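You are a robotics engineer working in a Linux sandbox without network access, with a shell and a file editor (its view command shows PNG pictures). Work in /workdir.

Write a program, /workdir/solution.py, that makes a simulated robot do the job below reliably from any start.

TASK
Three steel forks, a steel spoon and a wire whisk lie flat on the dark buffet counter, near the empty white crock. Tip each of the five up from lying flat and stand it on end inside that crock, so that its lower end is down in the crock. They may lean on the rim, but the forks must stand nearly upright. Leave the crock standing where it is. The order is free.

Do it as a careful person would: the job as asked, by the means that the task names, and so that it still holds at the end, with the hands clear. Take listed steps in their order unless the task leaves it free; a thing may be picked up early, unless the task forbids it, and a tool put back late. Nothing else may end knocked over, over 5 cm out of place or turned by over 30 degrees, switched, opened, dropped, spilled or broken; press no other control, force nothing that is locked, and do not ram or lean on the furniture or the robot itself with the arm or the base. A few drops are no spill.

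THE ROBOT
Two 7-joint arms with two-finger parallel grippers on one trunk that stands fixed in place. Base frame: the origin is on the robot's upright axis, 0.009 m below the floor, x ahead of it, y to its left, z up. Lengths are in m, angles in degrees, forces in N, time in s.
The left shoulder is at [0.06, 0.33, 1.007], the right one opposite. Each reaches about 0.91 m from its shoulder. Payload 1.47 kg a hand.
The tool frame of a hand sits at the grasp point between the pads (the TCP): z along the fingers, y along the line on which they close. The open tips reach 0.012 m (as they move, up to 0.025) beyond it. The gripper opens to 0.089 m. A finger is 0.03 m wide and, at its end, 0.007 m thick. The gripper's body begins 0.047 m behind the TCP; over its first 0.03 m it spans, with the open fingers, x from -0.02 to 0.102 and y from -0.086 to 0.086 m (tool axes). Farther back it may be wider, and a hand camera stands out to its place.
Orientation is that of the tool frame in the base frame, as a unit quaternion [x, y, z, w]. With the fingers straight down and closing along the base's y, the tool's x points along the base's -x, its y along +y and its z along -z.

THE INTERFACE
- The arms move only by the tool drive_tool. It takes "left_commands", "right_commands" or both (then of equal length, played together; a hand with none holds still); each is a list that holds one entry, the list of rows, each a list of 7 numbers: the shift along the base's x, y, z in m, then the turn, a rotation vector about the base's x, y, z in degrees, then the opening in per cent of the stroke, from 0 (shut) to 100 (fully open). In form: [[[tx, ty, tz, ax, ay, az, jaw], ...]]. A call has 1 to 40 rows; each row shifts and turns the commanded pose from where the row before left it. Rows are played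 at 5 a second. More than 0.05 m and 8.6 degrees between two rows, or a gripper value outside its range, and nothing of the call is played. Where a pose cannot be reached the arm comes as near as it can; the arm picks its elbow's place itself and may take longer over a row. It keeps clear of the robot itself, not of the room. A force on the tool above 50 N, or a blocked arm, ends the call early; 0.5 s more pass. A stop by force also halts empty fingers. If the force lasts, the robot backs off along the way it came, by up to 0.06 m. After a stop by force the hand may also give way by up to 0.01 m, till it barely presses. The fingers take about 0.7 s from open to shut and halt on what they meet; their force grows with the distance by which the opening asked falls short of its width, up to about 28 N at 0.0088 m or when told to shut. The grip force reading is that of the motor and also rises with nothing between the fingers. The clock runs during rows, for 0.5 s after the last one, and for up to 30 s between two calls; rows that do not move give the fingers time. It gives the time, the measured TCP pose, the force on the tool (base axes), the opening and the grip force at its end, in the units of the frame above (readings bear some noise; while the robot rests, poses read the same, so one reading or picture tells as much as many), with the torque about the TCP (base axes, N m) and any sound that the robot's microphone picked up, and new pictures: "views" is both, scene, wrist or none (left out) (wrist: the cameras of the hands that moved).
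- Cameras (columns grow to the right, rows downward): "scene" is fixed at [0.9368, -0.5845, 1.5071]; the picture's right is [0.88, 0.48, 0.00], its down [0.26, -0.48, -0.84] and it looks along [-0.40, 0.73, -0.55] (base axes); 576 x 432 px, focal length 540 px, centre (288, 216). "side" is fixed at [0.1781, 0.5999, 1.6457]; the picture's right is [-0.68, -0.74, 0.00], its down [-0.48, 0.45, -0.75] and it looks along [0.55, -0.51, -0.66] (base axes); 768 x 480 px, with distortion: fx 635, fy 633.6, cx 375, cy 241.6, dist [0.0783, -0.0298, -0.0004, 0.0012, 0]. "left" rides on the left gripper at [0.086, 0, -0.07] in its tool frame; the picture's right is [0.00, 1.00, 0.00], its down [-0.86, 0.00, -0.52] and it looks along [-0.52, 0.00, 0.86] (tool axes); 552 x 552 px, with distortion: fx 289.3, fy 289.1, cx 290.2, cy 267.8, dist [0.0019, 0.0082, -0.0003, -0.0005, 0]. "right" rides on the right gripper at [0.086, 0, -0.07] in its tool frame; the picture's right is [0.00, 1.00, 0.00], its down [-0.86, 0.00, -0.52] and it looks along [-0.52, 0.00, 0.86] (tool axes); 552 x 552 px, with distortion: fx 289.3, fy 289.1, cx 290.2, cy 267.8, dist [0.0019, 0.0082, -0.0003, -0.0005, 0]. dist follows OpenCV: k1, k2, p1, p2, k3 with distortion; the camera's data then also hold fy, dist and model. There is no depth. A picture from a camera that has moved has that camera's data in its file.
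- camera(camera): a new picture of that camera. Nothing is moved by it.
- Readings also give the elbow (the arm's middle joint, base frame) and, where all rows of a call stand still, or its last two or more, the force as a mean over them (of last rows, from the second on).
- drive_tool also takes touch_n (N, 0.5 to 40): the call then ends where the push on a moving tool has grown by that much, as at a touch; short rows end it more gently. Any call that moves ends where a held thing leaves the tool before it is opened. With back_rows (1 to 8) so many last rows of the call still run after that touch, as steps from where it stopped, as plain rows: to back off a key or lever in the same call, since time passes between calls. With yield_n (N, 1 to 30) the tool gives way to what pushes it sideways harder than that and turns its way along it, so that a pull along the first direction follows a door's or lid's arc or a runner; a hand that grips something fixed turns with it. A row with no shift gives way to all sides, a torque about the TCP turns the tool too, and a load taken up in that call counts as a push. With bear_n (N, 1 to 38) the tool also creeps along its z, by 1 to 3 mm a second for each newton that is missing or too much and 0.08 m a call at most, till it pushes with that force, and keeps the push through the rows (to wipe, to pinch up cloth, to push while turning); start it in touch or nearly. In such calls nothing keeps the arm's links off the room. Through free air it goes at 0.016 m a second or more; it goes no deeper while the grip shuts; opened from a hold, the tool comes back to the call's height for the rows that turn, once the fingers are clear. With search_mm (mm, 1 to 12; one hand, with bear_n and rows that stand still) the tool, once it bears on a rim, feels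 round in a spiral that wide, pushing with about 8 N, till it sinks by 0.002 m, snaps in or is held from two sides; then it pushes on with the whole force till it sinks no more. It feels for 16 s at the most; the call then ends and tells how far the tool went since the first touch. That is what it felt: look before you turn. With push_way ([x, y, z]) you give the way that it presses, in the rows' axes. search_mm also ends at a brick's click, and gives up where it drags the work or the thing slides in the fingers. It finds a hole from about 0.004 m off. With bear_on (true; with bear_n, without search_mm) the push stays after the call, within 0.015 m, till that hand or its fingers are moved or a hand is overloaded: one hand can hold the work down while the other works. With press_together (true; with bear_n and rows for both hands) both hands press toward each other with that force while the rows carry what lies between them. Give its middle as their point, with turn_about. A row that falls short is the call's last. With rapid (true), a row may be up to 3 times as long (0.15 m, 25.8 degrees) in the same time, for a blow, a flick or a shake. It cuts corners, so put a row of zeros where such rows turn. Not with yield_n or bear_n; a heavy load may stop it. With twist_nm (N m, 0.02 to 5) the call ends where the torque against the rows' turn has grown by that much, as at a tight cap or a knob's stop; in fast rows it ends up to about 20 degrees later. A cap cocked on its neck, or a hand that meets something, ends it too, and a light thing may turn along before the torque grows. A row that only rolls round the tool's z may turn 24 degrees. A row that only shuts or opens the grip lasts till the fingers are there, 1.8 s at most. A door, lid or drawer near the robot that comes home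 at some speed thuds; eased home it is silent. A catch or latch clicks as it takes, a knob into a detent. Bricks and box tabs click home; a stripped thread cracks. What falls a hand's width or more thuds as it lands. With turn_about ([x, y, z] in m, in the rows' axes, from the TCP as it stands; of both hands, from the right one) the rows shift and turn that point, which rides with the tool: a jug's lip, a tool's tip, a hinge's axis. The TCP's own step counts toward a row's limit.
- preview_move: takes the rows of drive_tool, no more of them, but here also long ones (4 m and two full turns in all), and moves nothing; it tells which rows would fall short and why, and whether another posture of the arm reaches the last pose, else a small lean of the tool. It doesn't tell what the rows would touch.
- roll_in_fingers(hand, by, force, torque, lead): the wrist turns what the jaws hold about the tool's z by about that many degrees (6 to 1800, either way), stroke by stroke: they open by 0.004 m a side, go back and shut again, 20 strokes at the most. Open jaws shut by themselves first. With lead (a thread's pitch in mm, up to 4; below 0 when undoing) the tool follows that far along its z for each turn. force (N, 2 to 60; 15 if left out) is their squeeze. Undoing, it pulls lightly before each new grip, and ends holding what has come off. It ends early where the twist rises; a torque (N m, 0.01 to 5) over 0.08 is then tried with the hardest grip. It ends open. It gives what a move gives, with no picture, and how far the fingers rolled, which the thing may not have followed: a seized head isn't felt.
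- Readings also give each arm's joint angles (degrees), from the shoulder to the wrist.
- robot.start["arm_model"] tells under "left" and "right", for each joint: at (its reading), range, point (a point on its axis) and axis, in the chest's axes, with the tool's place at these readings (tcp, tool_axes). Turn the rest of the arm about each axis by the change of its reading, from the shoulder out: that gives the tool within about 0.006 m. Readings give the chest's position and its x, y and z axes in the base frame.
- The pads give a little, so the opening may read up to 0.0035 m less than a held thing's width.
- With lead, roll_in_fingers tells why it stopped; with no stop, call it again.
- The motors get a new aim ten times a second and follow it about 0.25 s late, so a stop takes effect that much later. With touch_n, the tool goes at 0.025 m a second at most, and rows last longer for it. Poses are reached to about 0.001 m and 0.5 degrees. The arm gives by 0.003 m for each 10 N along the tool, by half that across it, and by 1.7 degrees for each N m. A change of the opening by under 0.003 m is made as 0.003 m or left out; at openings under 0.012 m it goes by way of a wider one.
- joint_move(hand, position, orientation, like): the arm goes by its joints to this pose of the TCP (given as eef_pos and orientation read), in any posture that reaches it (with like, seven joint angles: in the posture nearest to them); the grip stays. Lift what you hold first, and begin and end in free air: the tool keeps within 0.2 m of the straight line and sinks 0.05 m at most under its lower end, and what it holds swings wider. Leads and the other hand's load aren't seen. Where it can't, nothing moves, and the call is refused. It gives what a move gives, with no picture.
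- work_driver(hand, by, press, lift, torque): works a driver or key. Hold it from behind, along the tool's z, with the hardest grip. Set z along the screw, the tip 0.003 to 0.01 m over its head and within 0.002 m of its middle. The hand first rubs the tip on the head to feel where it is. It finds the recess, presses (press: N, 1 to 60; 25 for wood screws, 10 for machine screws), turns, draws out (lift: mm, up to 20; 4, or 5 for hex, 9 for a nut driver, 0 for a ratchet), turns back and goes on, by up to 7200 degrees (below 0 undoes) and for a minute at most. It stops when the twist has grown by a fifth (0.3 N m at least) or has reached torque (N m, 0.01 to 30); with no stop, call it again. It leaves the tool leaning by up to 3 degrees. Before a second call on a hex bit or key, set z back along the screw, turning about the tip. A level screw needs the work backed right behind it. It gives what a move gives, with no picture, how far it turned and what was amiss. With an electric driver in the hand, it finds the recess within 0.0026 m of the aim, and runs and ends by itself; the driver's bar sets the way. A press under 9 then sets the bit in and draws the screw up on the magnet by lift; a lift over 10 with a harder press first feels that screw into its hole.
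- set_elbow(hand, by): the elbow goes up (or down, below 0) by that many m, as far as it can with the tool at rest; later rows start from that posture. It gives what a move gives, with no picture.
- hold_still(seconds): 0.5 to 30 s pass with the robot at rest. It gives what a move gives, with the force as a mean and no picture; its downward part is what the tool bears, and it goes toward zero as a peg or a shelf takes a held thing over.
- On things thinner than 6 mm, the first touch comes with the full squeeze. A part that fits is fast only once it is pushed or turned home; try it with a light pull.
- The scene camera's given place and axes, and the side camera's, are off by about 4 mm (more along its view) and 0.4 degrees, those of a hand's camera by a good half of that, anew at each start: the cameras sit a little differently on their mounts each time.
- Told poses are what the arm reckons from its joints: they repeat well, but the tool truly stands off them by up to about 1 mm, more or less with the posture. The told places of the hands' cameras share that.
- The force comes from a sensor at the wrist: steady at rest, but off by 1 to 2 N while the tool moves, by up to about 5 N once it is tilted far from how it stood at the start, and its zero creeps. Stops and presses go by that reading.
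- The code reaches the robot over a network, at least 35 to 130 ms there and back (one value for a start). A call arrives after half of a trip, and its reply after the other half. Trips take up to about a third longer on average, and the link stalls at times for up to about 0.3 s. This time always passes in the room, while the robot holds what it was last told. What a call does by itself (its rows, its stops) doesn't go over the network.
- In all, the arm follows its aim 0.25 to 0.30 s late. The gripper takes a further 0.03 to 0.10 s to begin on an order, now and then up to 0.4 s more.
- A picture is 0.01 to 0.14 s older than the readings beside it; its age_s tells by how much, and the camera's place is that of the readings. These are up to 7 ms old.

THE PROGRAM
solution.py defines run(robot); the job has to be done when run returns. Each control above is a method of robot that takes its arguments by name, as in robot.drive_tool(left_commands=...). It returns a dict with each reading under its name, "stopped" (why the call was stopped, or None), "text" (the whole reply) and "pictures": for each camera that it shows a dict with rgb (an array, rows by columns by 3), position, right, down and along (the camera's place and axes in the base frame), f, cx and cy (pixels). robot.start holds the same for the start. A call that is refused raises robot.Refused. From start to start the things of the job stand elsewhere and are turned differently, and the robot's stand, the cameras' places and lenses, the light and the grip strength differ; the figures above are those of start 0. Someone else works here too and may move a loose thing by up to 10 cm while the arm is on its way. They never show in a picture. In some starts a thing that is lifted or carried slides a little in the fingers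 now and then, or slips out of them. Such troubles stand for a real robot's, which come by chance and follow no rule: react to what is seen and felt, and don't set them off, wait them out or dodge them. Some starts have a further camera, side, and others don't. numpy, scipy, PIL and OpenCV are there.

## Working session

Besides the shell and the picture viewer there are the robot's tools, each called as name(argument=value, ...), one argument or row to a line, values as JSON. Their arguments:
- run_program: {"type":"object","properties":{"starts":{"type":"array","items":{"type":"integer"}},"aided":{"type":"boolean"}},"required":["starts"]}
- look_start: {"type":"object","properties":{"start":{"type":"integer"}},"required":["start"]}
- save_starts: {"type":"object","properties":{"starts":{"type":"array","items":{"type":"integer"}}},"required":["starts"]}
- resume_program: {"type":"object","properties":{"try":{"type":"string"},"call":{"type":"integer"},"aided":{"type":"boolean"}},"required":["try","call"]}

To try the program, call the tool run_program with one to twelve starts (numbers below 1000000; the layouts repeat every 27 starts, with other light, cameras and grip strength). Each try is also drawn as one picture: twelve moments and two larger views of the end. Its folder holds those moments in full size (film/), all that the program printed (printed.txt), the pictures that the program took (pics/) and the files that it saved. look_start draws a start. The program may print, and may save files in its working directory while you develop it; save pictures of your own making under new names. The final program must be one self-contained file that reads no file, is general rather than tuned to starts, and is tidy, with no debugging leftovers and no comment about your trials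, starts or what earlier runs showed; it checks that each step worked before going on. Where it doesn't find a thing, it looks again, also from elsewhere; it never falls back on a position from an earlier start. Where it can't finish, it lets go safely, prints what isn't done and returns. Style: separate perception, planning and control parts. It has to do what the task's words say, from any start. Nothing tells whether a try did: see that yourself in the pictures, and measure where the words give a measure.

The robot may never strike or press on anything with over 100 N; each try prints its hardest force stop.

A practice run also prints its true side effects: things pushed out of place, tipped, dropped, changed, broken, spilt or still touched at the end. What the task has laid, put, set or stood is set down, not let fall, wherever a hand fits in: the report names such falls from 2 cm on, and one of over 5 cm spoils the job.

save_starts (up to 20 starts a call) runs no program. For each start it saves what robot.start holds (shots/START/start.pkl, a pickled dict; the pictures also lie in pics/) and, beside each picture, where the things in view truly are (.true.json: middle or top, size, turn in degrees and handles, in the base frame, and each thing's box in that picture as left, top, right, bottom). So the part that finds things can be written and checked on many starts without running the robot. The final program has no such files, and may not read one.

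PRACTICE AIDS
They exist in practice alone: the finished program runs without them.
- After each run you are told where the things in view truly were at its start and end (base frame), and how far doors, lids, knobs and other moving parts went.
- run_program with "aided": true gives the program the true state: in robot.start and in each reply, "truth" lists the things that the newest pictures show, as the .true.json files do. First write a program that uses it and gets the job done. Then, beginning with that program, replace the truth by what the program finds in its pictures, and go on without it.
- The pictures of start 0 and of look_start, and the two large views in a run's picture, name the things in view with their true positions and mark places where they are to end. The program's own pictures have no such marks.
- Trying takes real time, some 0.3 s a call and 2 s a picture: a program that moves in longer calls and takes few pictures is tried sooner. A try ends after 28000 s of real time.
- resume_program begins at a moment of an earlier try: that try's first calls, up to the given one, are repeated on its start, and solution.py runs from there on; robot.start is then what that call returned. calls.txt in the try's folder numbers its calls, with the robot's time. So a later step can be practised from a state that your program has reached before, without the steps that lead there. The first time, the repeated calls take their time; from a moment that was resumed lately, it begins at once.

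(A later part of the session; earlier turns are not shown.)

run_program(
  starts=[54,55,56,58,59,62,67,68,71,72,77,79],
  aided=true,
)

```text
start 54: the program ran to its end; ended at 45 s after 28 calls; force stops 0; side effects: none; picture: runs/010_start54/film.png
truly, at the start (base frame, m): fork middle [0.743, -0.01, 0.866], turned -2.0 degrees; fork middle [0.702, 0.076, 0.866], turned -3.0 degrees; fork middle [0.706, 0.146, 0.866], turned -3.0 degrees; spoon middle [0.725, -0.112, 0.866], turned 20.0 degrees; cutlery crock middle [0.882, 0.067, 0.927], turned -3.0 degrees; whisk middle [0.762, 0.301, 0.886], turned -149.0 degrees
truly, at the end (base frame, m): fork middle [0.743, -0.01, 0.866], turned -2.0 degrees; fork middle [0.702, 0.076, 0.866], turned -3.0 degrees; fork middle [0.706, 0.146, 0.866], turned -3.0 degrees; spoon middle [0.725, -0.112, 0.866], turned 20.0 degrees; cutlery crock middle [0.882, 0.067, 0.927], turned -3.0 degrees; whisk middle [0.762, 0.301, 0.886], turned -149.0 degrees; insulated milk jug middle [0.853, 0.553, 0.965], turned 147.0 degrees; cereal cabinet drawer middle [0.859, 0.096, 0.719], slid to 0.0 (shut 0.0, open 0.4); milk jug lid middle [0.877, 0.537, 1.08], turned to -0.0 degrees (shut 0.0, open 85.0); oat rings dispenser knob middle [1.034, 0.219, 1.059], turned to -0.0 degrees (shut 0.0, open 360.0); corn flakes dispenser knob middle [1.044, 0.409, 1.059], turned to -0.0 degrees (shut 0.0, open 360.0); granola dispenser knob middle [1.024, 0.029, 1.059], turned to -0.0 degrees (shut 0.0, open 360.0); oat rings dispenser middle [1.075, 0.217, 1.114], turned -93.0 degrees; serving tongs middle [0.639, -0.365, 0.902], turned -89.0 degrees; corn flakes dispenser middle [1.085, 0.407, 1.114], turned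 -93.0 degrees; apple middle [0.786, 0.687, 1.08], turned 6.0 degrees
truly, parts that move: milk jug lid turns from 0 (shut) to 85 (open) degrees: -0 at the start, -0 to -0 on the way, -0 at the end; oat rings dispenser knob turns from 0 (shut) to 360 (open) degrees: -0 at the start, -0 to -0 on the way, -0 at the end; granola dispenser knob turns from 0 (shut) to 360 (open) degrees: -0 at the start, -0 to -0 on the way, -0 at the end; cereal cabinet drawer slides from 0 (shut) to 400 (open) mm: 0 at the start, 0 to 0 on the way, 0 at the end; cereal-side toaster cancel button slides from 0 (shut) to 2 (open) mm: -0 at the start, -0 to -0 on the way, -0 at the end; cereal-side toaster browning dial turns from 0 (shut) to 250 (open) degrees: 100 at the start, 100 to 100 on the way, 100 at the end; cereal-side toaster lever slides from 0 (shut) to 76 (open) mm: -0 at the start, -0 to -0 on the way, -0 at the end; corn flakes dispenser knob turns from 0 (shut) to 360 (open) degrees: -0 at the start, -0 to -0 on the way, -0 at the end

start 55: the program ran to its end; ended at 39 s after 28 calls; force stops 0; side effects: none; picture: runs/010_start55/film.png
truly, at the start (base frame, m): fork middle [0.669, 0.014, 0.855], turned 178.0 degrees; fork middle [0.649, 0.102, 0.855], turned -3.0 degrees; fork middle [0.643, 0.17, 0.855], turned -26.0 degrees; spoon middle [0.67, -0.075, 0.855], turned 4.0 degrees; cutlery crock middle [0.829, 0.093, 0.916], turned -3.0 degrees; whisk middle [0.711, 0.313, 0.875], turned -168.0 degrees
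truly, at the end (base frame, m): fork middle [0.669, 0.014, 0.855], turned 178.0 degrees; fork middle [0.649, 0.102, 0.855], turned -3.0 degrees; fork middle [0.702, 0.193, 0.855], turned -28.0 degrees; spoon middle [0.67, -0.075, 0.855], turned 4.0 degrees; cutlery crock middle [0.829, 0.093, 0.916], turned -3.0 degrees; whisk middle [0.711, 0.313, 0.875], turned -168.0 degrees; insulated milk jug middle [0.799, 0.579, 0.954], turned 147.0 degrees; cereal cabinet drawer middle [0.806, 0.122, 0.708], slid to 0.0 (shut 0.0, open 0.4); oat rings dispenser knob middle [0.981, 0.245, 1.048], turned to -0.0 degrees (shut 0.0, open 360.0); milk jug lid middle [0.824, 0.563, 1.07], turned to -0.0 degrees (shut 0.0, open 85.0); corn flakes dispenser knob middle [0.991, 0.435, 1.048], turned to -0.0 degrees (shut 0.0, open 360.0); granola dispenser knob middle [0.971, 0.055, 1.048], turned to -0.0 degrees (shut 0.0, open 360.0); oat rings dispenser middle [1.022, 0.243, 1.104], turned -93.0 degrees; serving tongs middle [0.586, -0.34, 0.892], turned -89.0 degrees; corn flakes dispenser middle [1.032, 0.433, 1.104], turned -93.0 degrees; apple middle [0.733, 0.713, 1.07], turned 6.0 degrees
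truly, parts that move: milk jug lid turns from 0 (shut) to 85 (open) degrees: -0 at the start, -0 to -0 on the way, -0 at the end; oat rings dispenser knob turns from 0 (shut) to 360 (open) degrees: -0 at the start, -0 to -0 on the way, -0 at the end; granola dispenser knob turns from 0 (shut) to 360 (open) degrees: -0 at the start, -0 to -0 on the way, -0 at the end; cereal-side toaster cancel button slides from 0 (shut) to 2 (open) mm: -0 at the start, -0 to -0 on the way, -0 at the end; cereal cabinet drawer slides from 0 (shut) to 400 (open) mm: 0 at the start, 0 to 0 on the way, 0 at the end; cereal-side toaster browning dial turns from 0 (shut) to 250 (open) degrees: 100 at the start, 100 to 100 on the way, 100 at the end; cereal-side toaster lever slides from 0 (shut) to 76 (open) mm: -0 at the start, -0 to -0 on the way, -0 at the end; corn flakes dispenser knob turns from 0 (shut) to 360 (open) degrees: -0 at the start, -0 to -0 on the way, -0 at the end

start 56: the program ran to its end; ended at 42 s after 28 calls; force stops 0; side effects: none; picture: runs/010_start56/film.png
truly, at the start (base frame, m): fork middle [0.636, 0.09, 0.862], turned -3.0 degrees; fork middle [0.64, 0.16, 0.862], turned -3.0 degrees; fork middle [0.658, 0.259, 0.862], turned -133.0 degrees; spoon middle [0.706, -0.003, 0.862], turned 5.0 degrees; cutlery crock middle [0.82, 0.15, 0.923], turned -3.0 degrees; whisk middle [0.712, 0.406, 0.882], turned -17.0 degrees
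truly, at the end (base frame, m): fork middle [0.636, 0.09, 0.862], turned -3.0 degrees; fork middle [0.64, 0.16, 0.862], turned -3.0 degrees; fork middle [0.658, 0.259, 0.862], turned -133.0 degrees; spoon middle [0.706, -0.003, 0.862], turned 5.0 degrees; cutlery crock middle [0.82, 0.15, 0.923], turned -3.0 degrees; whisk middle [0.712, 0.406, 0.882], turned -17.0 degrees; insulated milk jug middle [0.793, 0.636, 0.961], turned 147.0 degrees; milk jug lid middle [0.817, 0.621, 1.077], turned to -0.0 degrees (shut 0.0, open 85.0); oat rings dispenser knob middle [0.973, 0.301, 1.055], turned to -0.0 degrees (shut 0.0, open 360.0); corn flakes dispenser knob middle [0.984, 0.491, 1.055], turned to -0.0 degrees (shut 0.0, open 360.0); cereal cabinet drawer middle [0.797, 0.179, 0.715], slid to 0.0 (shut 0.0, open 0.4); apple middle [0.727, 0.77, 1.077], turned 5.0 degrees; serving tongs middle [0.575, -0.281, 0.898], turned -89.0 degrees; apple middle [0.64, 0.776, 1.077], turned -29.0 degrees; oat rings dispenser middle [1.014, 0.299, 1.11], turned -93.0 degrees; corn flakes dispenser middle [1.024, 0.489, 1.11], turned -93.0 degrees
truly, parts that move: milk jug lid turns from 0 (shut) to 85 (open) degrees: -0 at the start, -0 to -0 on the way, -0 at the end; granola dispenser knob turns from 0 (shut) to 360 (open) degrees: -0 at the start, -0 to -0 on the way, -0 at the end; cereal-side toaster cancel button slides from 0 (shut) to 2 (open) mm: -0 at the start, -0 to -0 on the way, -0 at the end; cereal cabinet drawer slides from 0 (shut) to 400 (open) mm: 0 at the start, 0 to 0 on the way, 0 at the end; cereal-side toaster browning dial turns from 0 (shut) to 250 (open) degrees: 100 at the start, 100 to 100 on the way, 100 at the end; cereal-side toaster lever slides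 from 0 (shut) to 76 (open) mm: -0 at the start, -0 to -0 on the way, -0 at the end; oat rings dispenser knob turns from 0 (shut) to 360 (open) degrees: -0 at the start, -0 to -0 on the way, -0 at the end; corn flakes dispenser knob turns from 0 (shut) to 360 (open) degrees: -0 at the start, -0 to -0 on the way, -0 at the end

start 58: the program crashed; ended at 33 s after 22 calls; force stops 0; side effects: none; picture: runs/010_start58/film.png
truly, at the start (base frame, m): fork middle [0.553, -0.325, 0.866], turned 38.0 degrees; fork middle [0.651, -0.214, 0.866], turned -39.0 degrees; fork middle [0.695, -0.16, 0.866], turned -39.0 degrees; spoon middle [0.647, -0.417, 0.867], turned 146.0 degrees; cutlery crock middle [0.791, -0.328, 0.927], turned -39.0 degrees; whisk middle [0.807, -0.125, 0.886], turned -48.0 degrees; serving tongs middle [0.341, -0.534, 0.903], turned -125.0 degrees
truly, at the end (base frame, m): fork middle [0.553, -0.325, 0.866], turned 38.0 degrees; crock top [0.791, -0.328, 0.866], turned -39.0 degrees; fork middle [0.651, -0.214, 0.866], turned -39.0 degrees; fork middle [0.695, -0.16, 0.866], turned -39.0 degrees; spoon middle [0.647, -0.417, 0.867], turned 146.0 degrees; cutlery crock middle [0.791, -0.328, 0.927], turned -39.0 degrees; whisk middle [0.807, -0.125, 0.886], turned -48.0 degrees; cereal cabinet drawer middle [0.79, -0.29, 0.72], slid to 0.0 (shut 0.0, open 0.4); oat rings dispenser knob middle [1.004, -0.294, 1.06], turned to -0.0 degrees (shut 0.0, open 360.0); granola dispenser knob middle [0.884, -0.442, 1.06], turned to -0.0 degrees (shut 0.0, open 360.0); chafing dish heat dial middle [0.61, 0.473, 0.898], turned to 0.0 degrees (shut 0.0, open 120.0)
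truly, parts that move: chafing dish heat dial turns from 0 (shut) to 120 (open) degrees: 0 at the start, 0 to 0 on the way, 0 at the end; granola dispenser knob turns from 0 (shut) to 360 (open) degrees: -0 at the start, -0 to -0 on the way, -0 at the end; cereal cabinet drawer slides from 0 (shut) to 400 (open) mm: 0 at the start, 0 to 0 on the way, 0 at the end; cereal-side toaster cancel button slides from 0 (shut) to 2 (open) mm: -0 at the start, -0 to -0 on the way, -0 at the end; cereal-side toaster browning dial turns from 0 (shut) to 250 (open) degrees: 100 at the start, 100 to 100 on the way, 100 at the end; cereal-side toaster lever slides from 0 (shut) to 76 (open) mm: -0 at the start, -0 to -0 on the way, -0 at the end; oat rings dispenser knob turns from 0 (shut) to 360 (open) degrees: -0 at the start, -0 to -0 on the way, -0 at the end
[0.7, 1.2, 1.1] M [-0.06, 0.2, -0.12] w 0.0888 0.0 q [-6.8, -5.6, 4.8, 134.5, -64.5, 24.1, 86.7] None
 err [-0.0007 -0.0001  0.0002] 0.5 t 20.2 [0.5876, -0.3775, 0.9128] F [0.2, 1.3, 0.9] M [-0.08, 0.13, -0.11] w 0.0396 0.1 q [-7.7, 2.2, 5.1, 134.6, -84.0, 22.2, 106.5] None
jm [ -29.    5.   -5.  125. -120.  -51.   68.] t 23.3 [0.4952, -0.3702, 0.9783] F [0.1, -0.9, -1.2] M [0.18, -0.03, 0.07] w 0.04 0.0 q [-24.8, 5.3, -9.1, 125.0, -119.7, -52.0, 67.9] None
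 err [-0.0002  0.0001 -0.0009] 0.3 t 24.3 [0.495, -0.3701, 0.9117] F [0.2, -0.7, -0.4] M [0.11, 0.03, 0.06] w 0.04 0.1 q [-26.8, 11.7, -8.7, 132.7, -108.4, -47.5, 50.3] None
jm [ 32.   7.  -2. 117. -56.  52. 103.] t 27.9 [0.5936, -0.1676, 0.9768] F [0.3, 1.0, 1.2] M [-0.03, 0.17, -0.08] w 0.04 0.1 q [29.2, 7.2, 0.7, 116.8, -56.2, 52.6, 103.2] None
 err [ 0.0002 -0.0002  0.0007] 0.3 t 28.9 [0.5942, -0.168, 0.9133] F [0.1, 1.5, 1.3] M [-0.07, 0.14, -0.1] w 0.04 0.0 q [29.1, 13.1, -0.2, 119.1, -62.0, 47.9, 112.2] None
jm [ 39.  19.  -7. 101. -51.  56. 100.] t 30.8 [0.6379, -0.114, 0.9776] F [0.5, 1.3, 1.1] M [-0.07, 0.17, -0.12] w 0.04 0.1 q [38.2, 19.1, -6.2, 101.1, -51.2, 55.9, 100.4] None
 err [0.     0.0002 0.0003] 0.3 t 31.8 [0.638, -0.1136, 0.9129] F [0.3, 1.2, 1.2] M [-0.05, 0.16, -0.09] w 0.04 0.1 q [38.4, 24.2, -7.1, 104.1, -55.4, 50.3, 107.9] None
Traceback (most recent call last):
  File "solution.py", line 140, in run
    jm(H,c-a*0.11+UP*0.12,tool_R(yaw,30,0)); H.grip(100); look(H,f'whigh')
    ~~^^^^^^^^^^^^^^^^^^^^^^^^^^^^^^^^^^^^^
  File "solution.py", line 117, in jm
    q=A.k.postures(np.array(p,float),R); q=q[np.argmin(A.k.strain(q)+0.3*((q-np.radians(A.last[A.side+'_joint angles']))**2).sum(1))]
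                                             ~~~~~~~~~^^^^^^^^^^^^^^^^^^^^^^^^^^^^^^^^^^^^^^^^^^^^^^^^^^^^^^^^^^^^^^^^^^^^^^^^^^^^^^
ValueError: attempt to get argmin of an empty sequence

start 59: the program ran to its end; ended at 43 s after 28 calls; force stops 0; side effects: none; picture: runs/010_start59/film.png
truly, at the start (base frame, m): fork middle [0.622, 0.028, 0.861], turned -6.0 degrees; fork middle [0.629, 0.098, 0.861], turned -6.0 degrees; fork middle [0.728, 0.182, 0.861], turned 39.0 degrees; spoon middle [0.609, -0.086, 0.862], turned -42.0 degrees; cutlery crock middle [0.778, 0.034, 0.922], turned -5.0 degrees; whisk middle [0.727, 0.319, 0.881], turned 167.0 degrees; serving tongs middle [0.543, -0.34, 0.898], turned -92.0 degrees; bread loaf middle [0.651, -0.268, 0.919], turned -93.0 degrees
truly, at the end (base frame, m): fork middle [0.622, 0.028, 0.861], turned -6.0 degrees; fork middle [0.629, 0.098, 0.861], turned -6.0 degrees; fork middle [0.728, 0.182, 0.861], turned 39.0 degrees; spoon middle [0.609, -0.086, 0.862], turned -42.0 degrees; cutlery crock middle [0.778, 0.034, 0.922], turned -5.0 degrees; whisk middle [0.727, 0.319, 0.881], turned 167.0 degrees; insulated milk jug middle [0.805, 0.566, 0.96], turned 144.0 degrees; milk jug lid middle [0.828, 0.549, 1.076], turned to -0.0 degrees (shut 0.0, open 85.0); oat rings dispenser knob middle [0.968, 0.223, 1.055], turned to -0.0 degrees (shut 0.0, open 360.0); cereal cabinet drawer middle [0.787, 0.109, 0.715], slid to 0.0 (shut 0.0, open 0.4); corn flakes dispenser knob middle [0.988, 0.412, 1.055], turned to -0.0 degrees (shut 0.0, open 360.0); serving tongs middle [0.543, -0.34, 0.898], turned -92.0 degrees; oat rings dispenser middle [1.009, 0.219, 1.11], turned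 -96.0 degrees; corn flakes dispenser middle [1.029, 0.408, 1.11], turned -96.0 degrees; granola dispenser knob middle [0.949, 0.034, 1.055], turned to -0.0 degrees (shut 0.0, open 360.0); apple middle [0.745, 0.703, 1.076], turned 3.0 degrees
truly, parts that move: cereal-side toaster cancel button slides from 0 (shut) to 2 (open) mm: -0 at the start, -0 to -0 on the way, -0 at the end; granola dispenser knob turns from 0 (shut) to 360 (open) degrees: -0 at the start, -0 to -0 on the way, -0 at the end; cereal-side toaster browning dial turns from 0 (shut) to 250 (open) degrees: 100 at the start, 100 to 100 on the way, 100 at the end; cereal-side toaster lever slides from 0 (shut) to 76 (open) mm: -0 at the start, -0 to -0 on the way, -0 at the end; cereal cabinet drawer slides from 0 (shut) to 400 (open) mm: 0 at the start, 0 to 0 on the way, 0 at the end; oat rings dispenser knob turns from 0 (shut) to 360 (open) degrees: -0 at the start, -0 to -0 on the way, -0 at the end; milk jug lid turns from 0 (shut) to 85 (open) degrees: -0 at the start, -0 to -0 on the way, -0 at the end; corn flakes dispenser knob turns from 0 (shut) to 360 (open) degrees: -0 at the start, -0 to -0 on the way, -0 at the end

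start 62: the program crashed; ended at 33 s after 22 calls; force stops 0; side effects: none; picture: runs/010_start62/film.png
truly, at the start (base frame, m): fork middle [0.532, -0.383, 0.859], turned 125.0 degrees; crock top [0.701, -0.444, 0.858], turned -47.0 degrees; fork middle [0.577, -0.313, 0.859], turned -47.0 degrees; fork middle [0.718, -0.312, 0.859], turned -44.0 degrees; spoon middle [0.517, -0.505, 0.859], turned -44.0 degrees; cutlery crock middle [0.701, -0.444, 0.92], turned -47.0 degrees; whisk middle [0.79, -0.217, 0.879], turned -73.0 degrees; bread loaf middle [0.355, -0.605, 0.916], turned -134.0 degrees; serving tongs middle [0.227, -0.589, 0.895], turned -133.0 degrees
truly, at the end (base frame, m): fork middle [0.532, -0.383, 0.859], turned 125.0 degrees; fork middle [0.577, -0.313, 0.859], turned -47.0 degrees; fork middle [0.718, -0.312, 0.859], turned -44.0 degrees; spoon middle [0.517, -0.505, 0.859], turned -44.0 degrees; cutlery crock middle [0.701, -0.444, 0.92], turned -47.0 degrees; whisk middle [0.79, -0.217, 0.879], turned -73.0 degrees; cereal cabinet drawer middle [0.704, -0.407, 0.712], slid to 0.0 (shut 0.0, open 0.4); oat rings dispenser knob middle [0.916, -0.439, 1.052], turned to -0.0 degrees (shut 0.0, open 360.0); granola dispenser knob middle [0.778, -0.57, 1.052], turned to -0.0 degrees (shut 0.0, open 360.0); insulated milk jug middle [1.016, -0.072, 0.958], turned 103.0 degrees; corn flakes dispenser knob middle [1.054, -0.309, 1.052], turned to -0.0 degrees (shut 0.0, open 360.0); oat rings dispenser middle [0.944, -0.469, 1.107], turned -137.0 degrees; chafing dish lid middle [0.78, 0.469, 1.068], turned to -0.0 degrees (shut 0.0, open 68.0); chafing dish heat dial middle [0.628, 0.373, 0.89], turned to 0.0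 degrees (shut 0.0, open 120.0); milk jug lid middle [1.022, -0.101, 1.073], turned to -0.0 degrees (shut 0.0, open 85.0); granola dispenser middle [0.806, -0.599, 1.107], turned -137.0 degrees
truly, parts that move: chafing dish lid turns from 0 (shut) to 68 (open) degrees: -0 at the start, -0 to -0 on the way, -0 at the end; chafing dish heat dial turns from 0 (shut) to 120 (open) degrees: 0 at the start, 0 to 0 on the way, 0 at the end; milk jug lid turns from 0 (shut) to 85 (open) degrees: -0 at the start, -0 to -0 on the way, -0 at the end; granola dispenser knob turns from 0 (shut) to 360 (open) degrees: -0 at the start, -0 to -0 on the way, -0 at the end; cereal cabinet drawer slides from 0 (shut) to 400 (open) mm: 0 at the start, 0 to 0 on the way, 0 at the end; cereal-side toaster cancel button slides from 0 (shut) to 2 (open) mm: -0 at the start, -0 to -0 on the way, -0 at the end; cereal-side toaster browning dial turns from 0 (shut) to 250 (open) degrees: 100 at the start, 100 to 100 on the way, 100 at the end; cereal-side toaster lever slides from 0 (shut) to 76 (open) mm: -0 at the start, -0 to -0 on the way, -0 at the end
[0.3, -0.4, -0.3] M [0.01, 0.0, 0.01] w 0.0888 0.1 q [-43.3, -31.7, 29.3, 158.9, -36.2, 12.1, 64.7] None
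 err [-0.0002  0.0003 -0.001 ] 0.4 t 21.4 [0.4658, -0.4555, 0.9036] F [0.5, -0.8, -0.2] M [0.06, 0.04, 0.02] w 0.04 0.1 q [-73.9, -31.9, 57.2, 161.3, -46.8, -5.3, 81.1] None
jm [ 11. -15.   7. 142. -55.  53. 108.] t 24.7 [0.4895, -0.3232, 0.9695] F [0.3, -0.5, -0.4] M [0.01, 0.0, -0.01] w 0.04 0.0 q [10.4, -15.0, 7.7, 141.7, -54.7, 53.0, 107.7] None
 err [ 0.0005  0.0004 -0.0001] 0.3 t 25.7 [0.4904, -0.3225, 0.9045] F [0.4, -0.3, -0.6] M [-0.02, 0.01, -0.01] w 0.04 0.1 q [8.4, -7.3, 8.5, 144.6, -63.8, 47.1, 119.5] None
jm [ 21.  -7.   3. 134. -57.  52. 108.] t 27.6 [0.5268, -0.2594, 0.9698] F [0.1, -0.4, -0.4] M [0.0, -0.02, 0.01] w 0.04 0.0 q [19.4, -7.2, 4.6, 134.1, -56.7, 52.4, 107.6] None
 err [ 0.0002  0.0005 -0.0007] 0.1 t 28.6 [0.5272, -0.2588, 0.9039] F [0.2, -0.3, -0.5] M [-0.02, -0.01, 0.01] w 0.04 0.0 q [18.3, 0.0, 4.7, 136.6, -65.0, 47.1, 118.3] None
jm [ 22.  15.  -6. 109. -56.  46.  98.] t 30.8 [0.6656, -0.2614, 0.9694] F [0.2, -0.2, -0.7] M [-0.04, -0.01, 0.0] w 0.04 0.0 q [21.8, 14.6, -5.7, 109.4, -55.9, 46.0, 97.5] None
 err [0.0001 0.0008 0.0002] 0.1 t 31.9 [0.6653, -0.2602, 0.9048] F [0.1, -0.7, -0.3] M [0.02, -0.01, 0.05] w 0.04 0.1 q [22.4, 20.3, -7.1, 111.4, -61.8, 41.1, 106.4] None
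Traceback (most recent call last):
  File "solution.py", line 140, in run
    jm(H,c-a*0.11+UP*0.12,tool_R(yaw,30,0)); H.grip(100); look(H,f'whigh')
    ~~^^^^^^^^^^^^^^^^^^^^^^^^^^^^^^^^^^^^^
  File "solution.py", line 117, in jm
    q=A.k.postures(np.array(p,float),R); q=q[np.argmin(A.k.strain(q)+0.3*((q-np.radians(A.last[A.side+'_joint angles']))**2).sum(1))]
                                             ~~~~~~~~~^^^^^^^^^^^^^^^^^^^^^^^^^^^^^^^^^^^^^^^^^^^^^^^^^^^^^^^^^^^^^^^^^^^^^^^^^^^^^^
ValueError: attempt to get argmin of an empty sequence

start 67: the program ran to its end; ended at 42 s after 28 calls; force stops 0; side effects: none; picture: runs/010_start67/film.png
truly, at the start (base frame, m): fork middle [0.657, 0.102, 0.847], turned -3.0 degrees; fork middle [0.661, 0.172, 0.847], turned -3.0 degrees; fork middle [0.688, 0.244, 0.847], turned -177.0 degrees; spoon middle [0.712, 0.001, 0.847], turned 127.0 degrees; cutlery crock middle [0.841, 0.161, 0.908], turned -3.0 degrees; whisk middle [0.71, 0.368, 0.866], turned -28.0 degrees
truly, at the end (base frame, m): fork middle [0.657, 0.102, 0.847], turned -3.0 degrees; fork middle [0.661, 0.172, 0.847], turned -3.0 degrees; fork middle [0.688, 0.244, 0.847], turned -177.0 degrees; spoon middle [0.712, 0.001, 0.847], turned 127.0 degrees; cutlery crock middle [0.841, 0.161, 0.908], turned -3.0 degrees; whisk middle [0.71, 0.368, 0.866], turned -28.0 degrees; insulated milk jug middle [0.816, 0.648, 0.946], turned 147.0 degrees; cereal cabinet drawer middle [0.818, 0.191, 0.7], slid to 0.0 (shut 0.0, open 0.4); milk jug lid middle [0.84, 0.632, 1.061], turned to -0.0 degrees (shut 0.0, open 85.0); oat rings dispenser knob middle [0.995, 0.312, 1.04], turned to -0.0 degrees (shut 0.0, open 360.0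); corn flakes dispenser knob middle [1.006, 0.502, 1.04], turned to -0.0 degrees (shut 0.0, open 360.0); granola dispenser knob middle [0.983, 0.123, 1.04], turned to -0.0 degrees (shut 0.0, open 360.0); oat rings dispenser middle [1.035, 0.31, 1.095], turned -93.0 degrees; serving tongs middle [0.595, -0.269, 0.883], turned -89.0 degrees; apple middle [0.75, 0.782, 1.061], turned 5.0 degrees; corn flakes dispenser middle [1.047, 0.5, 1.095], turned -93.0 degrees
truly, parts that move: milk jug lid turns from 0 (shut) to 85 (open) degrees: -0 at the start, -0 to -0 on the way, -0 at the end; granola dispenser knob turns from 0 (shut) to 360 (open) degrees: -0 at the start, -0 to -0 on the way, -0 at the end; cereal-side toaster cancel button slides from 0 (shut) to 2 (open) mm: -0 at the start, -0 to -0 on the way, -0 at the end; cereal cabinet drawer slides from 0 (shut) to 400 (open) mm: 0 at the start, 0 to 0 on the way, 0 at the end; cereal-side toaster browning dial turns from 0 (shut) to 250 (open) degrees: 100 at the start, 100 to 100 on the way, 100 at the end; cereal-side toaster lever slides from 0 (shut) to 76 (open) mm: -0 at the start, -0 to -0 on the way, -0 at the end; oat rings dispenser knob turns from 0 (shut) to 360 (open) degrees: -0 at the start, -0 to -0 on the way, -0 at the end; corn flakes dispenser knob turns from 0 (shut) to 360 (open) degrees: -0 at the start, -0 to -0 on the way, -0 at the end

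start 68: the program ran to its end; ended at 43 s after 28 calls; force stops 0; side effects: none; picture: runs/010_start68/film.png
truly, at the start (base frame, m): fork middle [0.549, -0.459, 0.856], turned -50.0 degrees; crock top [0.693, -0.474, 0.855], turned -51.0 degrees; fork middle [0.58, -0.333, 0.855], turned -51.0 degrees; fork middle [0.635, -0.289, 0.855], turned -51.0 degrees; spoon middle [0.432, -0.46, 0.856], turned -24.0 degrees; cutlery crock middle [0.693, -0.474, 0.916], turned -51.0 degrees; whisk middle [0.801, -0.262, 0.875], turned -24.0 degrees; bread loaf middle [0.336, -0.607, 0.913], turned -138.0 degrees; serving tongs middle [0.209, -0.581, 0.892], turned -137.0 degrees; cereal-side toaster cancel button middle [0.439, -0.685, 0.887], slid to -0.0 (shut 0.0, open 0.002); bread board middle [0.236, -0.623, 0.863], turned -137.0 degrees; cereal-side toaster browning dial middle [0.39, -0.719, 0.887], turned to 100.0 degrees (shut 0.0, open 250.0)
truly, at the end (base frame, m): fork middle [0.549, -0.459, 0.856], turned -50.0 degrees; fork middle [0.58, -0.333, 0.855], turned -51.0 degrees; fork middle [0.635, -0.289, 0.855], turned -51.0 degrees; spoon middle [0.476, -0.517, 0.856], turned -25.0 degrees; cutlery crock middle [0.693, -0.474, 0.916], turned -51.0 degrees; whisk middle [0.801, -0.262, 0.875], turned -24.0 degrees; insulated milk jug middle [1.036, -0.127, 0.954], turned 99.0 degrees; oat rings dispenser knob middle [0.908, -0.486, 1.049], turned to -0.0 degrees (shut 0.0, open 360.0); cereal cabinet drawer middle [0.7, -0.437, 0.709], slid to 0.0 (shut 0.0, open 0.4); milk jug lid middle [1.041, -0.156, 1.07], turned to -0.0 degrees (shut 0.0, open 85.0); corn flakes dispenser knob middle [1.056, -0.366, 1.049], turned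 to -0.0 degrees (shut 0.0, open 360.0); oat rings dispenser middle [0.934, -0.517, 1.104], turned -141.0 degrees; granola dispenser knob middle [0.76, -0.605, 1.049], turned to -0.0 degrees (shut 0.0, open 360.0); corn flakes dispenser middle [1.082, -0.398, 1.104], turned -141.0 degrees; granola dispenser middle [0.786, -0.637, 1.104], turned -141.0 degrees
truly, parts that move: cereal-side toaster cancel button slides from 0 (shut) to 2 (open) mm: -0 at the start, -0 to -0 on the way, -0 at the end; cereal-side toaster browning dial turns from 0 (shut) to 250 (open) degrees: 100 at the start, 100 to 100 on the way, 100 at the end; granola dispenser knob turns from 0 (shut) to 360 (open) degrees: -0 at the start, -0 to -0 on the way, -0 at the end; cereal cabinet drawer slides from 0 (shut) to 400 (open) mm: 0 at the start, 0 to 0 on the way, 0 at the end; cereal-side toaster lever slides from 0 (shut) to 76 (open) mm: -0 at the start, -0 to -0 on the way, -0 at the end; oat rings dispenser knob turns from 0 (shut) to 360 (open) degrees: -0 at the start, -0 to -0 on the way, -0 at the end; milk jug lid turns from 0 (shut) to 85 (open) degrees: -0 at the start, -0 to -0 on the way, -0 at the end; corn flakes dispenser knob turns from 0 (shut) to 360 (open) degrees: -0 at the start, -0 to -0 on the way, -0 at the end

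start 71: the program ran to its end; ended at 43 s after 28 calls; force stops 0; side effects: none; picture: runs/010_start71/film.png
truly, at the start (base frame, m): fork middle [0.638, 0.213, 0.859], turned 8.0 degrees; fork middle [0.579, 0.292, 0.859], turned 6.0 degrees; fork middle [0.572, 0.361, 0.859], turned 6.0 degrees; spoon middle [0.653, 0.092, 0.859], turned -178.0 degrees; cutlery crock middle [0.758, 0.31, 0.92], turned 6.0 degrees; whisk middle [0.641, 0.481, 0.879], turned 162.0 degrees; serving tongs middle [0.584, -0.154, 0.895], turned -80.0 degrees
truly, at the end (base frame, m): fork middle [0.638, 0.213, 0.859], turned 8.0 degrees; crock top [0.758, 0.31, 0.858], turned 6.0 degrees; fork middle [0.579, 0.292, 0.859], turned 6.0 degrees; fork middle [0.572, 0.361, 0.859], turned 6.0 degrees; spoon middle [0.653, 0.092, 0.859], turned -178.0 degrees; cutlery crock middle [0.758, 0.31, 0.92], turned 6.0 degrees; whisk middle [0.641, 0.481, 0.879], turned 162.0 degrees; cereal cabinet drawer middle [0.731, 0.335, 0.712], slid to 0.0 (shut 0.0, open 0.4); oat rings dispenser knob middle [0.886, 0.483, 1.052], turned to -0.0 degrees (shut 0.0, open 360.0); insulated milk jug middle [0.655, 0.786, 0.958], turned 156.0 degrees; milk jug lid middle [0.682, 0.774, 1.073], turned to -0.0 degrees (shut 0.0, open 85.0); corn flakes dispenser knob middle [0.867, 0.672, 1.052], turned to -0.0 degrees (shut 0.0, open 360.0); granola dispenser knob middle [0.904, 0.294, 1.052], turned to -0.0 degrees (shut 0.0, open 360.0); oat rings dispenser middle [0.926, 0.487, 1.107], turned -84.0 degrees; corn flakes dispenser middle [0.907, 0.677, 1.107], turned -84.0 degrees; serving tongs middle [0.584, -0.154, 0.895], turned -80.0 degrees
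truly, parts that move: granola dispenser knob turns from 0 (shut) to 360 (open) degrees: -0 at the start, -0 to -0 on the way, -0 at the end; cereal-side toaster cancel button slides from 0 (shut) to 2 (open) mm: -0 at the start, -0 to -0 on the way, -0 at the end; cereal cabinet drawer slides from 0 (shut) to 400 (open) mm: 0 at the start, 0 to 0 on the way, 0 at the end; cereal-side toaster browning dial turns from 0 (shut) to 250 (open) degrees: 100 at the start, 100 to 100 on the way, 100 at the end; cereal-side toaster lever slides from 0 (shut) to 76 (open) mm: -0 at the start, -0 to -0 on the way, -0 at the end; oat rings dispenser knob turns from 0 (shut) to 360 (open) degrees: -0 at the start, -0 to -0 on the way, -0 at the end; milk jug lid turns from 0 (shut) to 85 (open) degrees: -0 at the start, -0 to -0 on the way, -0 at the end; corn flakes dispenser knob turns from 0 (shut) to 360 (open) degrees: -0 at the start, -0 to -0 on the way, -0 at the end

start 72: the program ran to its end; ended at 38 s after 28 calls; force stops 0; side effects: none; picture: runs/010_start72/film.png
truly, at the start (base frame, m): fork middle [0.6, 0.21, 0.853], turned 4.0 degrees; fork middle [0.605, 0.27, 0.854], turned 174.0 degrees; fork middle [0.618, 0.33, 0.854], turned -1.0 degrees; spoon middle [0.64, 0.086, 0.854], turned 6.0 degrees; cutlery crock middle [0.775, 0.293, 0.914], turned 4.0 degrees; whisk middle [0.648, 0.498, 0.873], turned 9.0 degrees
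truly, at the end (base frame, m): fork middle [0.6, 0.21, 0.853], turned 4.0 degrees; crock top [0.775, 0.293, 0.853], turned 4.0 degrees; fork middle [0.605, 0.27, 0.854], turned 174.0 degrees; fork middle [0.618, 0.33, 0.854], turned -1.0 degrees; spoon middle [0.64, 0.086, 0.854], turned 6.0 degrees; cutlery crock middle [0.775, 0.293, 0.914], turned 4.0 degrees; whisk middle [0.648, 0.498, 0.873], turned 9.0 degrees; insulated milk jug middle [0.687, 0.772, 0.952], turned 154.0 degrees; cereal cabinet drawer middle [0.748, 0.319, 0.707], slid to 0.0 (shut 0.0, open 0.4); oat rings dispenser knob middle [0.908, 0.462, 1.047], turned to -0.0 degrees (shut 0.0, open 360.0); milk jug lid middle [0.713, 0.759, 1.068], turned to -0.0 degrees (shut 0.0, open 85.0); corn flakes dispenser knob middle [0.895, 0.652, 1.047], turned to -0.0 degrees (shut 0.0, open 360.0); granola dispenser knob middle [0.921, 0.273, 1.047], turned to -0.0 degrees (shut 0.0, open 360.0); oat rings dispenser middle [0.948, 0.465, 1.102], turned -86.0 degrees; corn flakes dispenser middle [0.935, 0.655, 1.102], turned -86.0 degrees; apple middle [0.605, 0.897, 1.068], turned 13.0 degrees
truly, parts that move: granola dispenser knob turns from 0 (shut) to 360 (open) degrees: -0 at the start, -0 to -0 on the way, -0 at the end; cereal-side toaster cancel button slides from 0 (shut) to 2 (open) mm: -0 at the start, -0 to -0 on the way, -0 at the end; cereal cabinet drawer slides from 0 (shut) to 400 (open) mm: 0 at the start, 0 to 0 on the way, 0 at the end; cereal-side toaster browning dial turns from 0 (shut) to 250 (open) degrees: 100 at the start, 100 to 100 on the way, 100 at the end; cereal-side toaster lever slides from 0 (shut) to 76 (open) mm: -0 at the start, -0 to -0 on the way, -0 at the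 end; oat rings dispenser knob turns from 0 (shut) to 360 (open) degrees: -0 at the start, -0 to -0 on the way, -0 at the end; milk jug lid turns from 0 (shut) to 85 (open) degrees: -0 at the start, -0 to -0 on the way, -0 at the end; corn flakes dispenser knob turns from 0 (shut) to 360 (open) degrees: -0 at the start, -0 to -0 on the way, -0 at the end

start 77: the program ran to its end; ended at 40 s after 28 calls; force stops 0; side effects: none; picture: runs/010_start77/film.png
truly, at the start (base frame, m): fork middle [0.609, 0.062, 0.848], turned -8.0 degrees; fork middle [0.618, 0.155, 0.849], turned -1.0 degrees; fork middle [0.622, 0.201, 0.849], turned 176.0 degrees; spoon middle [0.648, -0.052, 0.849], turned -173.0 degrees; cutlery crock middle [0.799, 0.152, 0.91], turned -1.0 degrees; whisk middle [0.671, 0.311, 0.868], turned -1.0 degrees
truly, at the end (base frame, m): fork middle [0.609, 0.062, 0.848], turned -8.0 degrees; fork middle [0.618, 0.155, 0.849], turned -1.0 degrees; fork middle [0.622, 0.201, 0.849], turned 176.0 degrees; spoon middle [0.648, -0.052, 0.849], turned -173.0 degrees; cutlery crock middle [0.799, 0.152, 0.91], turned -1.0 degrees; whisk middle [0.671, 0.311, 0.868], turned -1.0 degrees; cereal cabinet drawer middle [0.774, 0.181, 0.702], slid to 0.0 (shut 0.0, open 0.4); oat rings dispenser knob middle [0.945, 0.31, 1.042], turned to -0.0 degrees (shut 0.0, open 360.0); insulated milk jug middle [0.751, 0.637, 0.948], turned 149.0 degrees; milk jug lid middle [0.776, 0.622, 1.063], turned to -0.0 degrees (shut 0.0, open 85.0); granola dispenser knob middle [0.942, 0.12, 1.042], turned to -0.0 degrees (shut 0.0, open 360.0); corn flakes dispenser knob middle [0.948, 0.5, 1.042], turned to -0.0 degrees (shut 0.0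, open 360.0); oat rings dispenser middle [0.986, 0.309, 1.097], turned -91.0 degrees; serving tongs middle [0.572, -0.289, 0.885], turned -87.0 degrees; bread loaf middle [0.67, -0.384, 0.906], turned -88.0 degrees; bread loaf middle [0.673, -0.208, 0.906], turned -88.0 degrees
truly, parts that move: milk jug lid turns from 0 (shut) to 85 (open) degrees: -0 at the start, -0 to -0 on the way, -0 at the end; oat rings dispenser knob turns from 0 (shut) to 360 (open) degrees: -0 at the start, -0 to -0 on the way, -0 at the end; granola dispenser knob turns from 0 (shut) to 360 (open) degrees: -0 at the start, -0 to -0 on the way, -0 at the end; cereal-side toaster cancel button slides from 0 (shut) to 2 (open) mm: -0 at the start, -0 to -0 on the way, -0 at the end; cereal cabinet drawer slides from 0 (shut) to 400 (open) mm: 0 at the start, 0 to 0 on the way, 0 at the end; cereal-side toaster browning dial turns from 0 (shut) to 250 (open) degrees: 100 at the start, 100 to 100 on the way, 100 at the end; cereal-side toaster lever slides from 0 (shut) to 76 (open) mm: -0 at the start, -0 to -0 on the way, -0 at the end; corn flakes dispenser knob turns from 0 (shut) to 360 (open) degrees: -0 at the start, -0 to -0 on the way, -0 at the end

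start 79: the program ran to its end; ended at 39 s after 28 calls; force stops 0; side effects: none; picture: runs/010_start79/film.png
truly, at the start (base frame, m): fork middle [0.675, 0.148, 0.856], turned -170.0 degrees; fork middle [0.612, 0.229, 0.856], turned 6.0 degrees; fork middle [0.604, 0.299, 0.856], turned 6.0 degrees; spoon middle [0.64, 0.062, 0.856], turned 27.0 degrees; cutlery crock middle [0.791, 0.249, 0.917], turned 6.0 degrees; whisk middle [0.674, 0.385, 0.876], turned -163.0 degrees
truly, at the end (base frame, m): fork middle [0.675, 0.148, 0.856], turned -170.0 degrees; fork middle [0.612, 0.229, 0.856], turned 6.0 degrees; fork middle [0.604, 0.299, 0.856], turned 6.0 degrees; spoon middle [0.64, 0.062, 0.856], turned 27.0 degrees; cutlery crock middle [0.791, 0.249, 0.917], turned 6.0 degrees; whisk middle [0.674, 0.385, 0.876], turned -163.0 degrees; cereal cabinet drawer middle [0.763, 0.274, 0.709], slid to 0.0 (shut 0.0, open 0.4); oat rings dispenser knob middle [0.916, 0.424, 1.049], turned to -0.0 degrees (shut 0.0, open 360.0); insulated milk jug middle [0.683, 0.725, 0.955], turned 156.0 degrees; milk jug lid middle [0.71, 0.713, 1.07], turned to -0.0 degrees (shut 0.0, open 85.0); oat rings dispenser middle [0.957, 0.429, 1.104], turned -84.0 degrees; granola dispenser middle [0.978, 0.24, 1.104], turned -84.0 degrees; serving tongs middle [0.621, -0.216, 0.892], turned -80.0 degrees; corn flakes dispenser middle [0.936, 0.617, 1.104], turned -84.0 degrees
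truly, parts that move: milk jug lid turns from 0 (shut) to 85 (open) degrees: -0 at the start, -0 to -0 on the way, -0 at the end; oat rings dispenser knob turns from 0 (shut) to 360 (open) degrees: -0 at the start, -0 to -0 on the way, -0 at the end; cereal-side toaster cancel button slides from 0 (shut) to 2 (open) mm: -0 at the start, -0 to -0 on the way, -0 at the end; cereal cabinet drawer slides from 0 (shut) to 400 (open) mm: 0 at the start, 0 to 0 on the way, 0 at the end; cereal-side toaster browning dial turns from 0 (shut) to 250 (open) degrees: 100 at the start, 100 to 100 on the way, 100 at the end; cereal-side toaster lever slides from 0 (shut) to 76 (open) mm: -0 at the start, -0 to -0 on the way, -0 at the end
```

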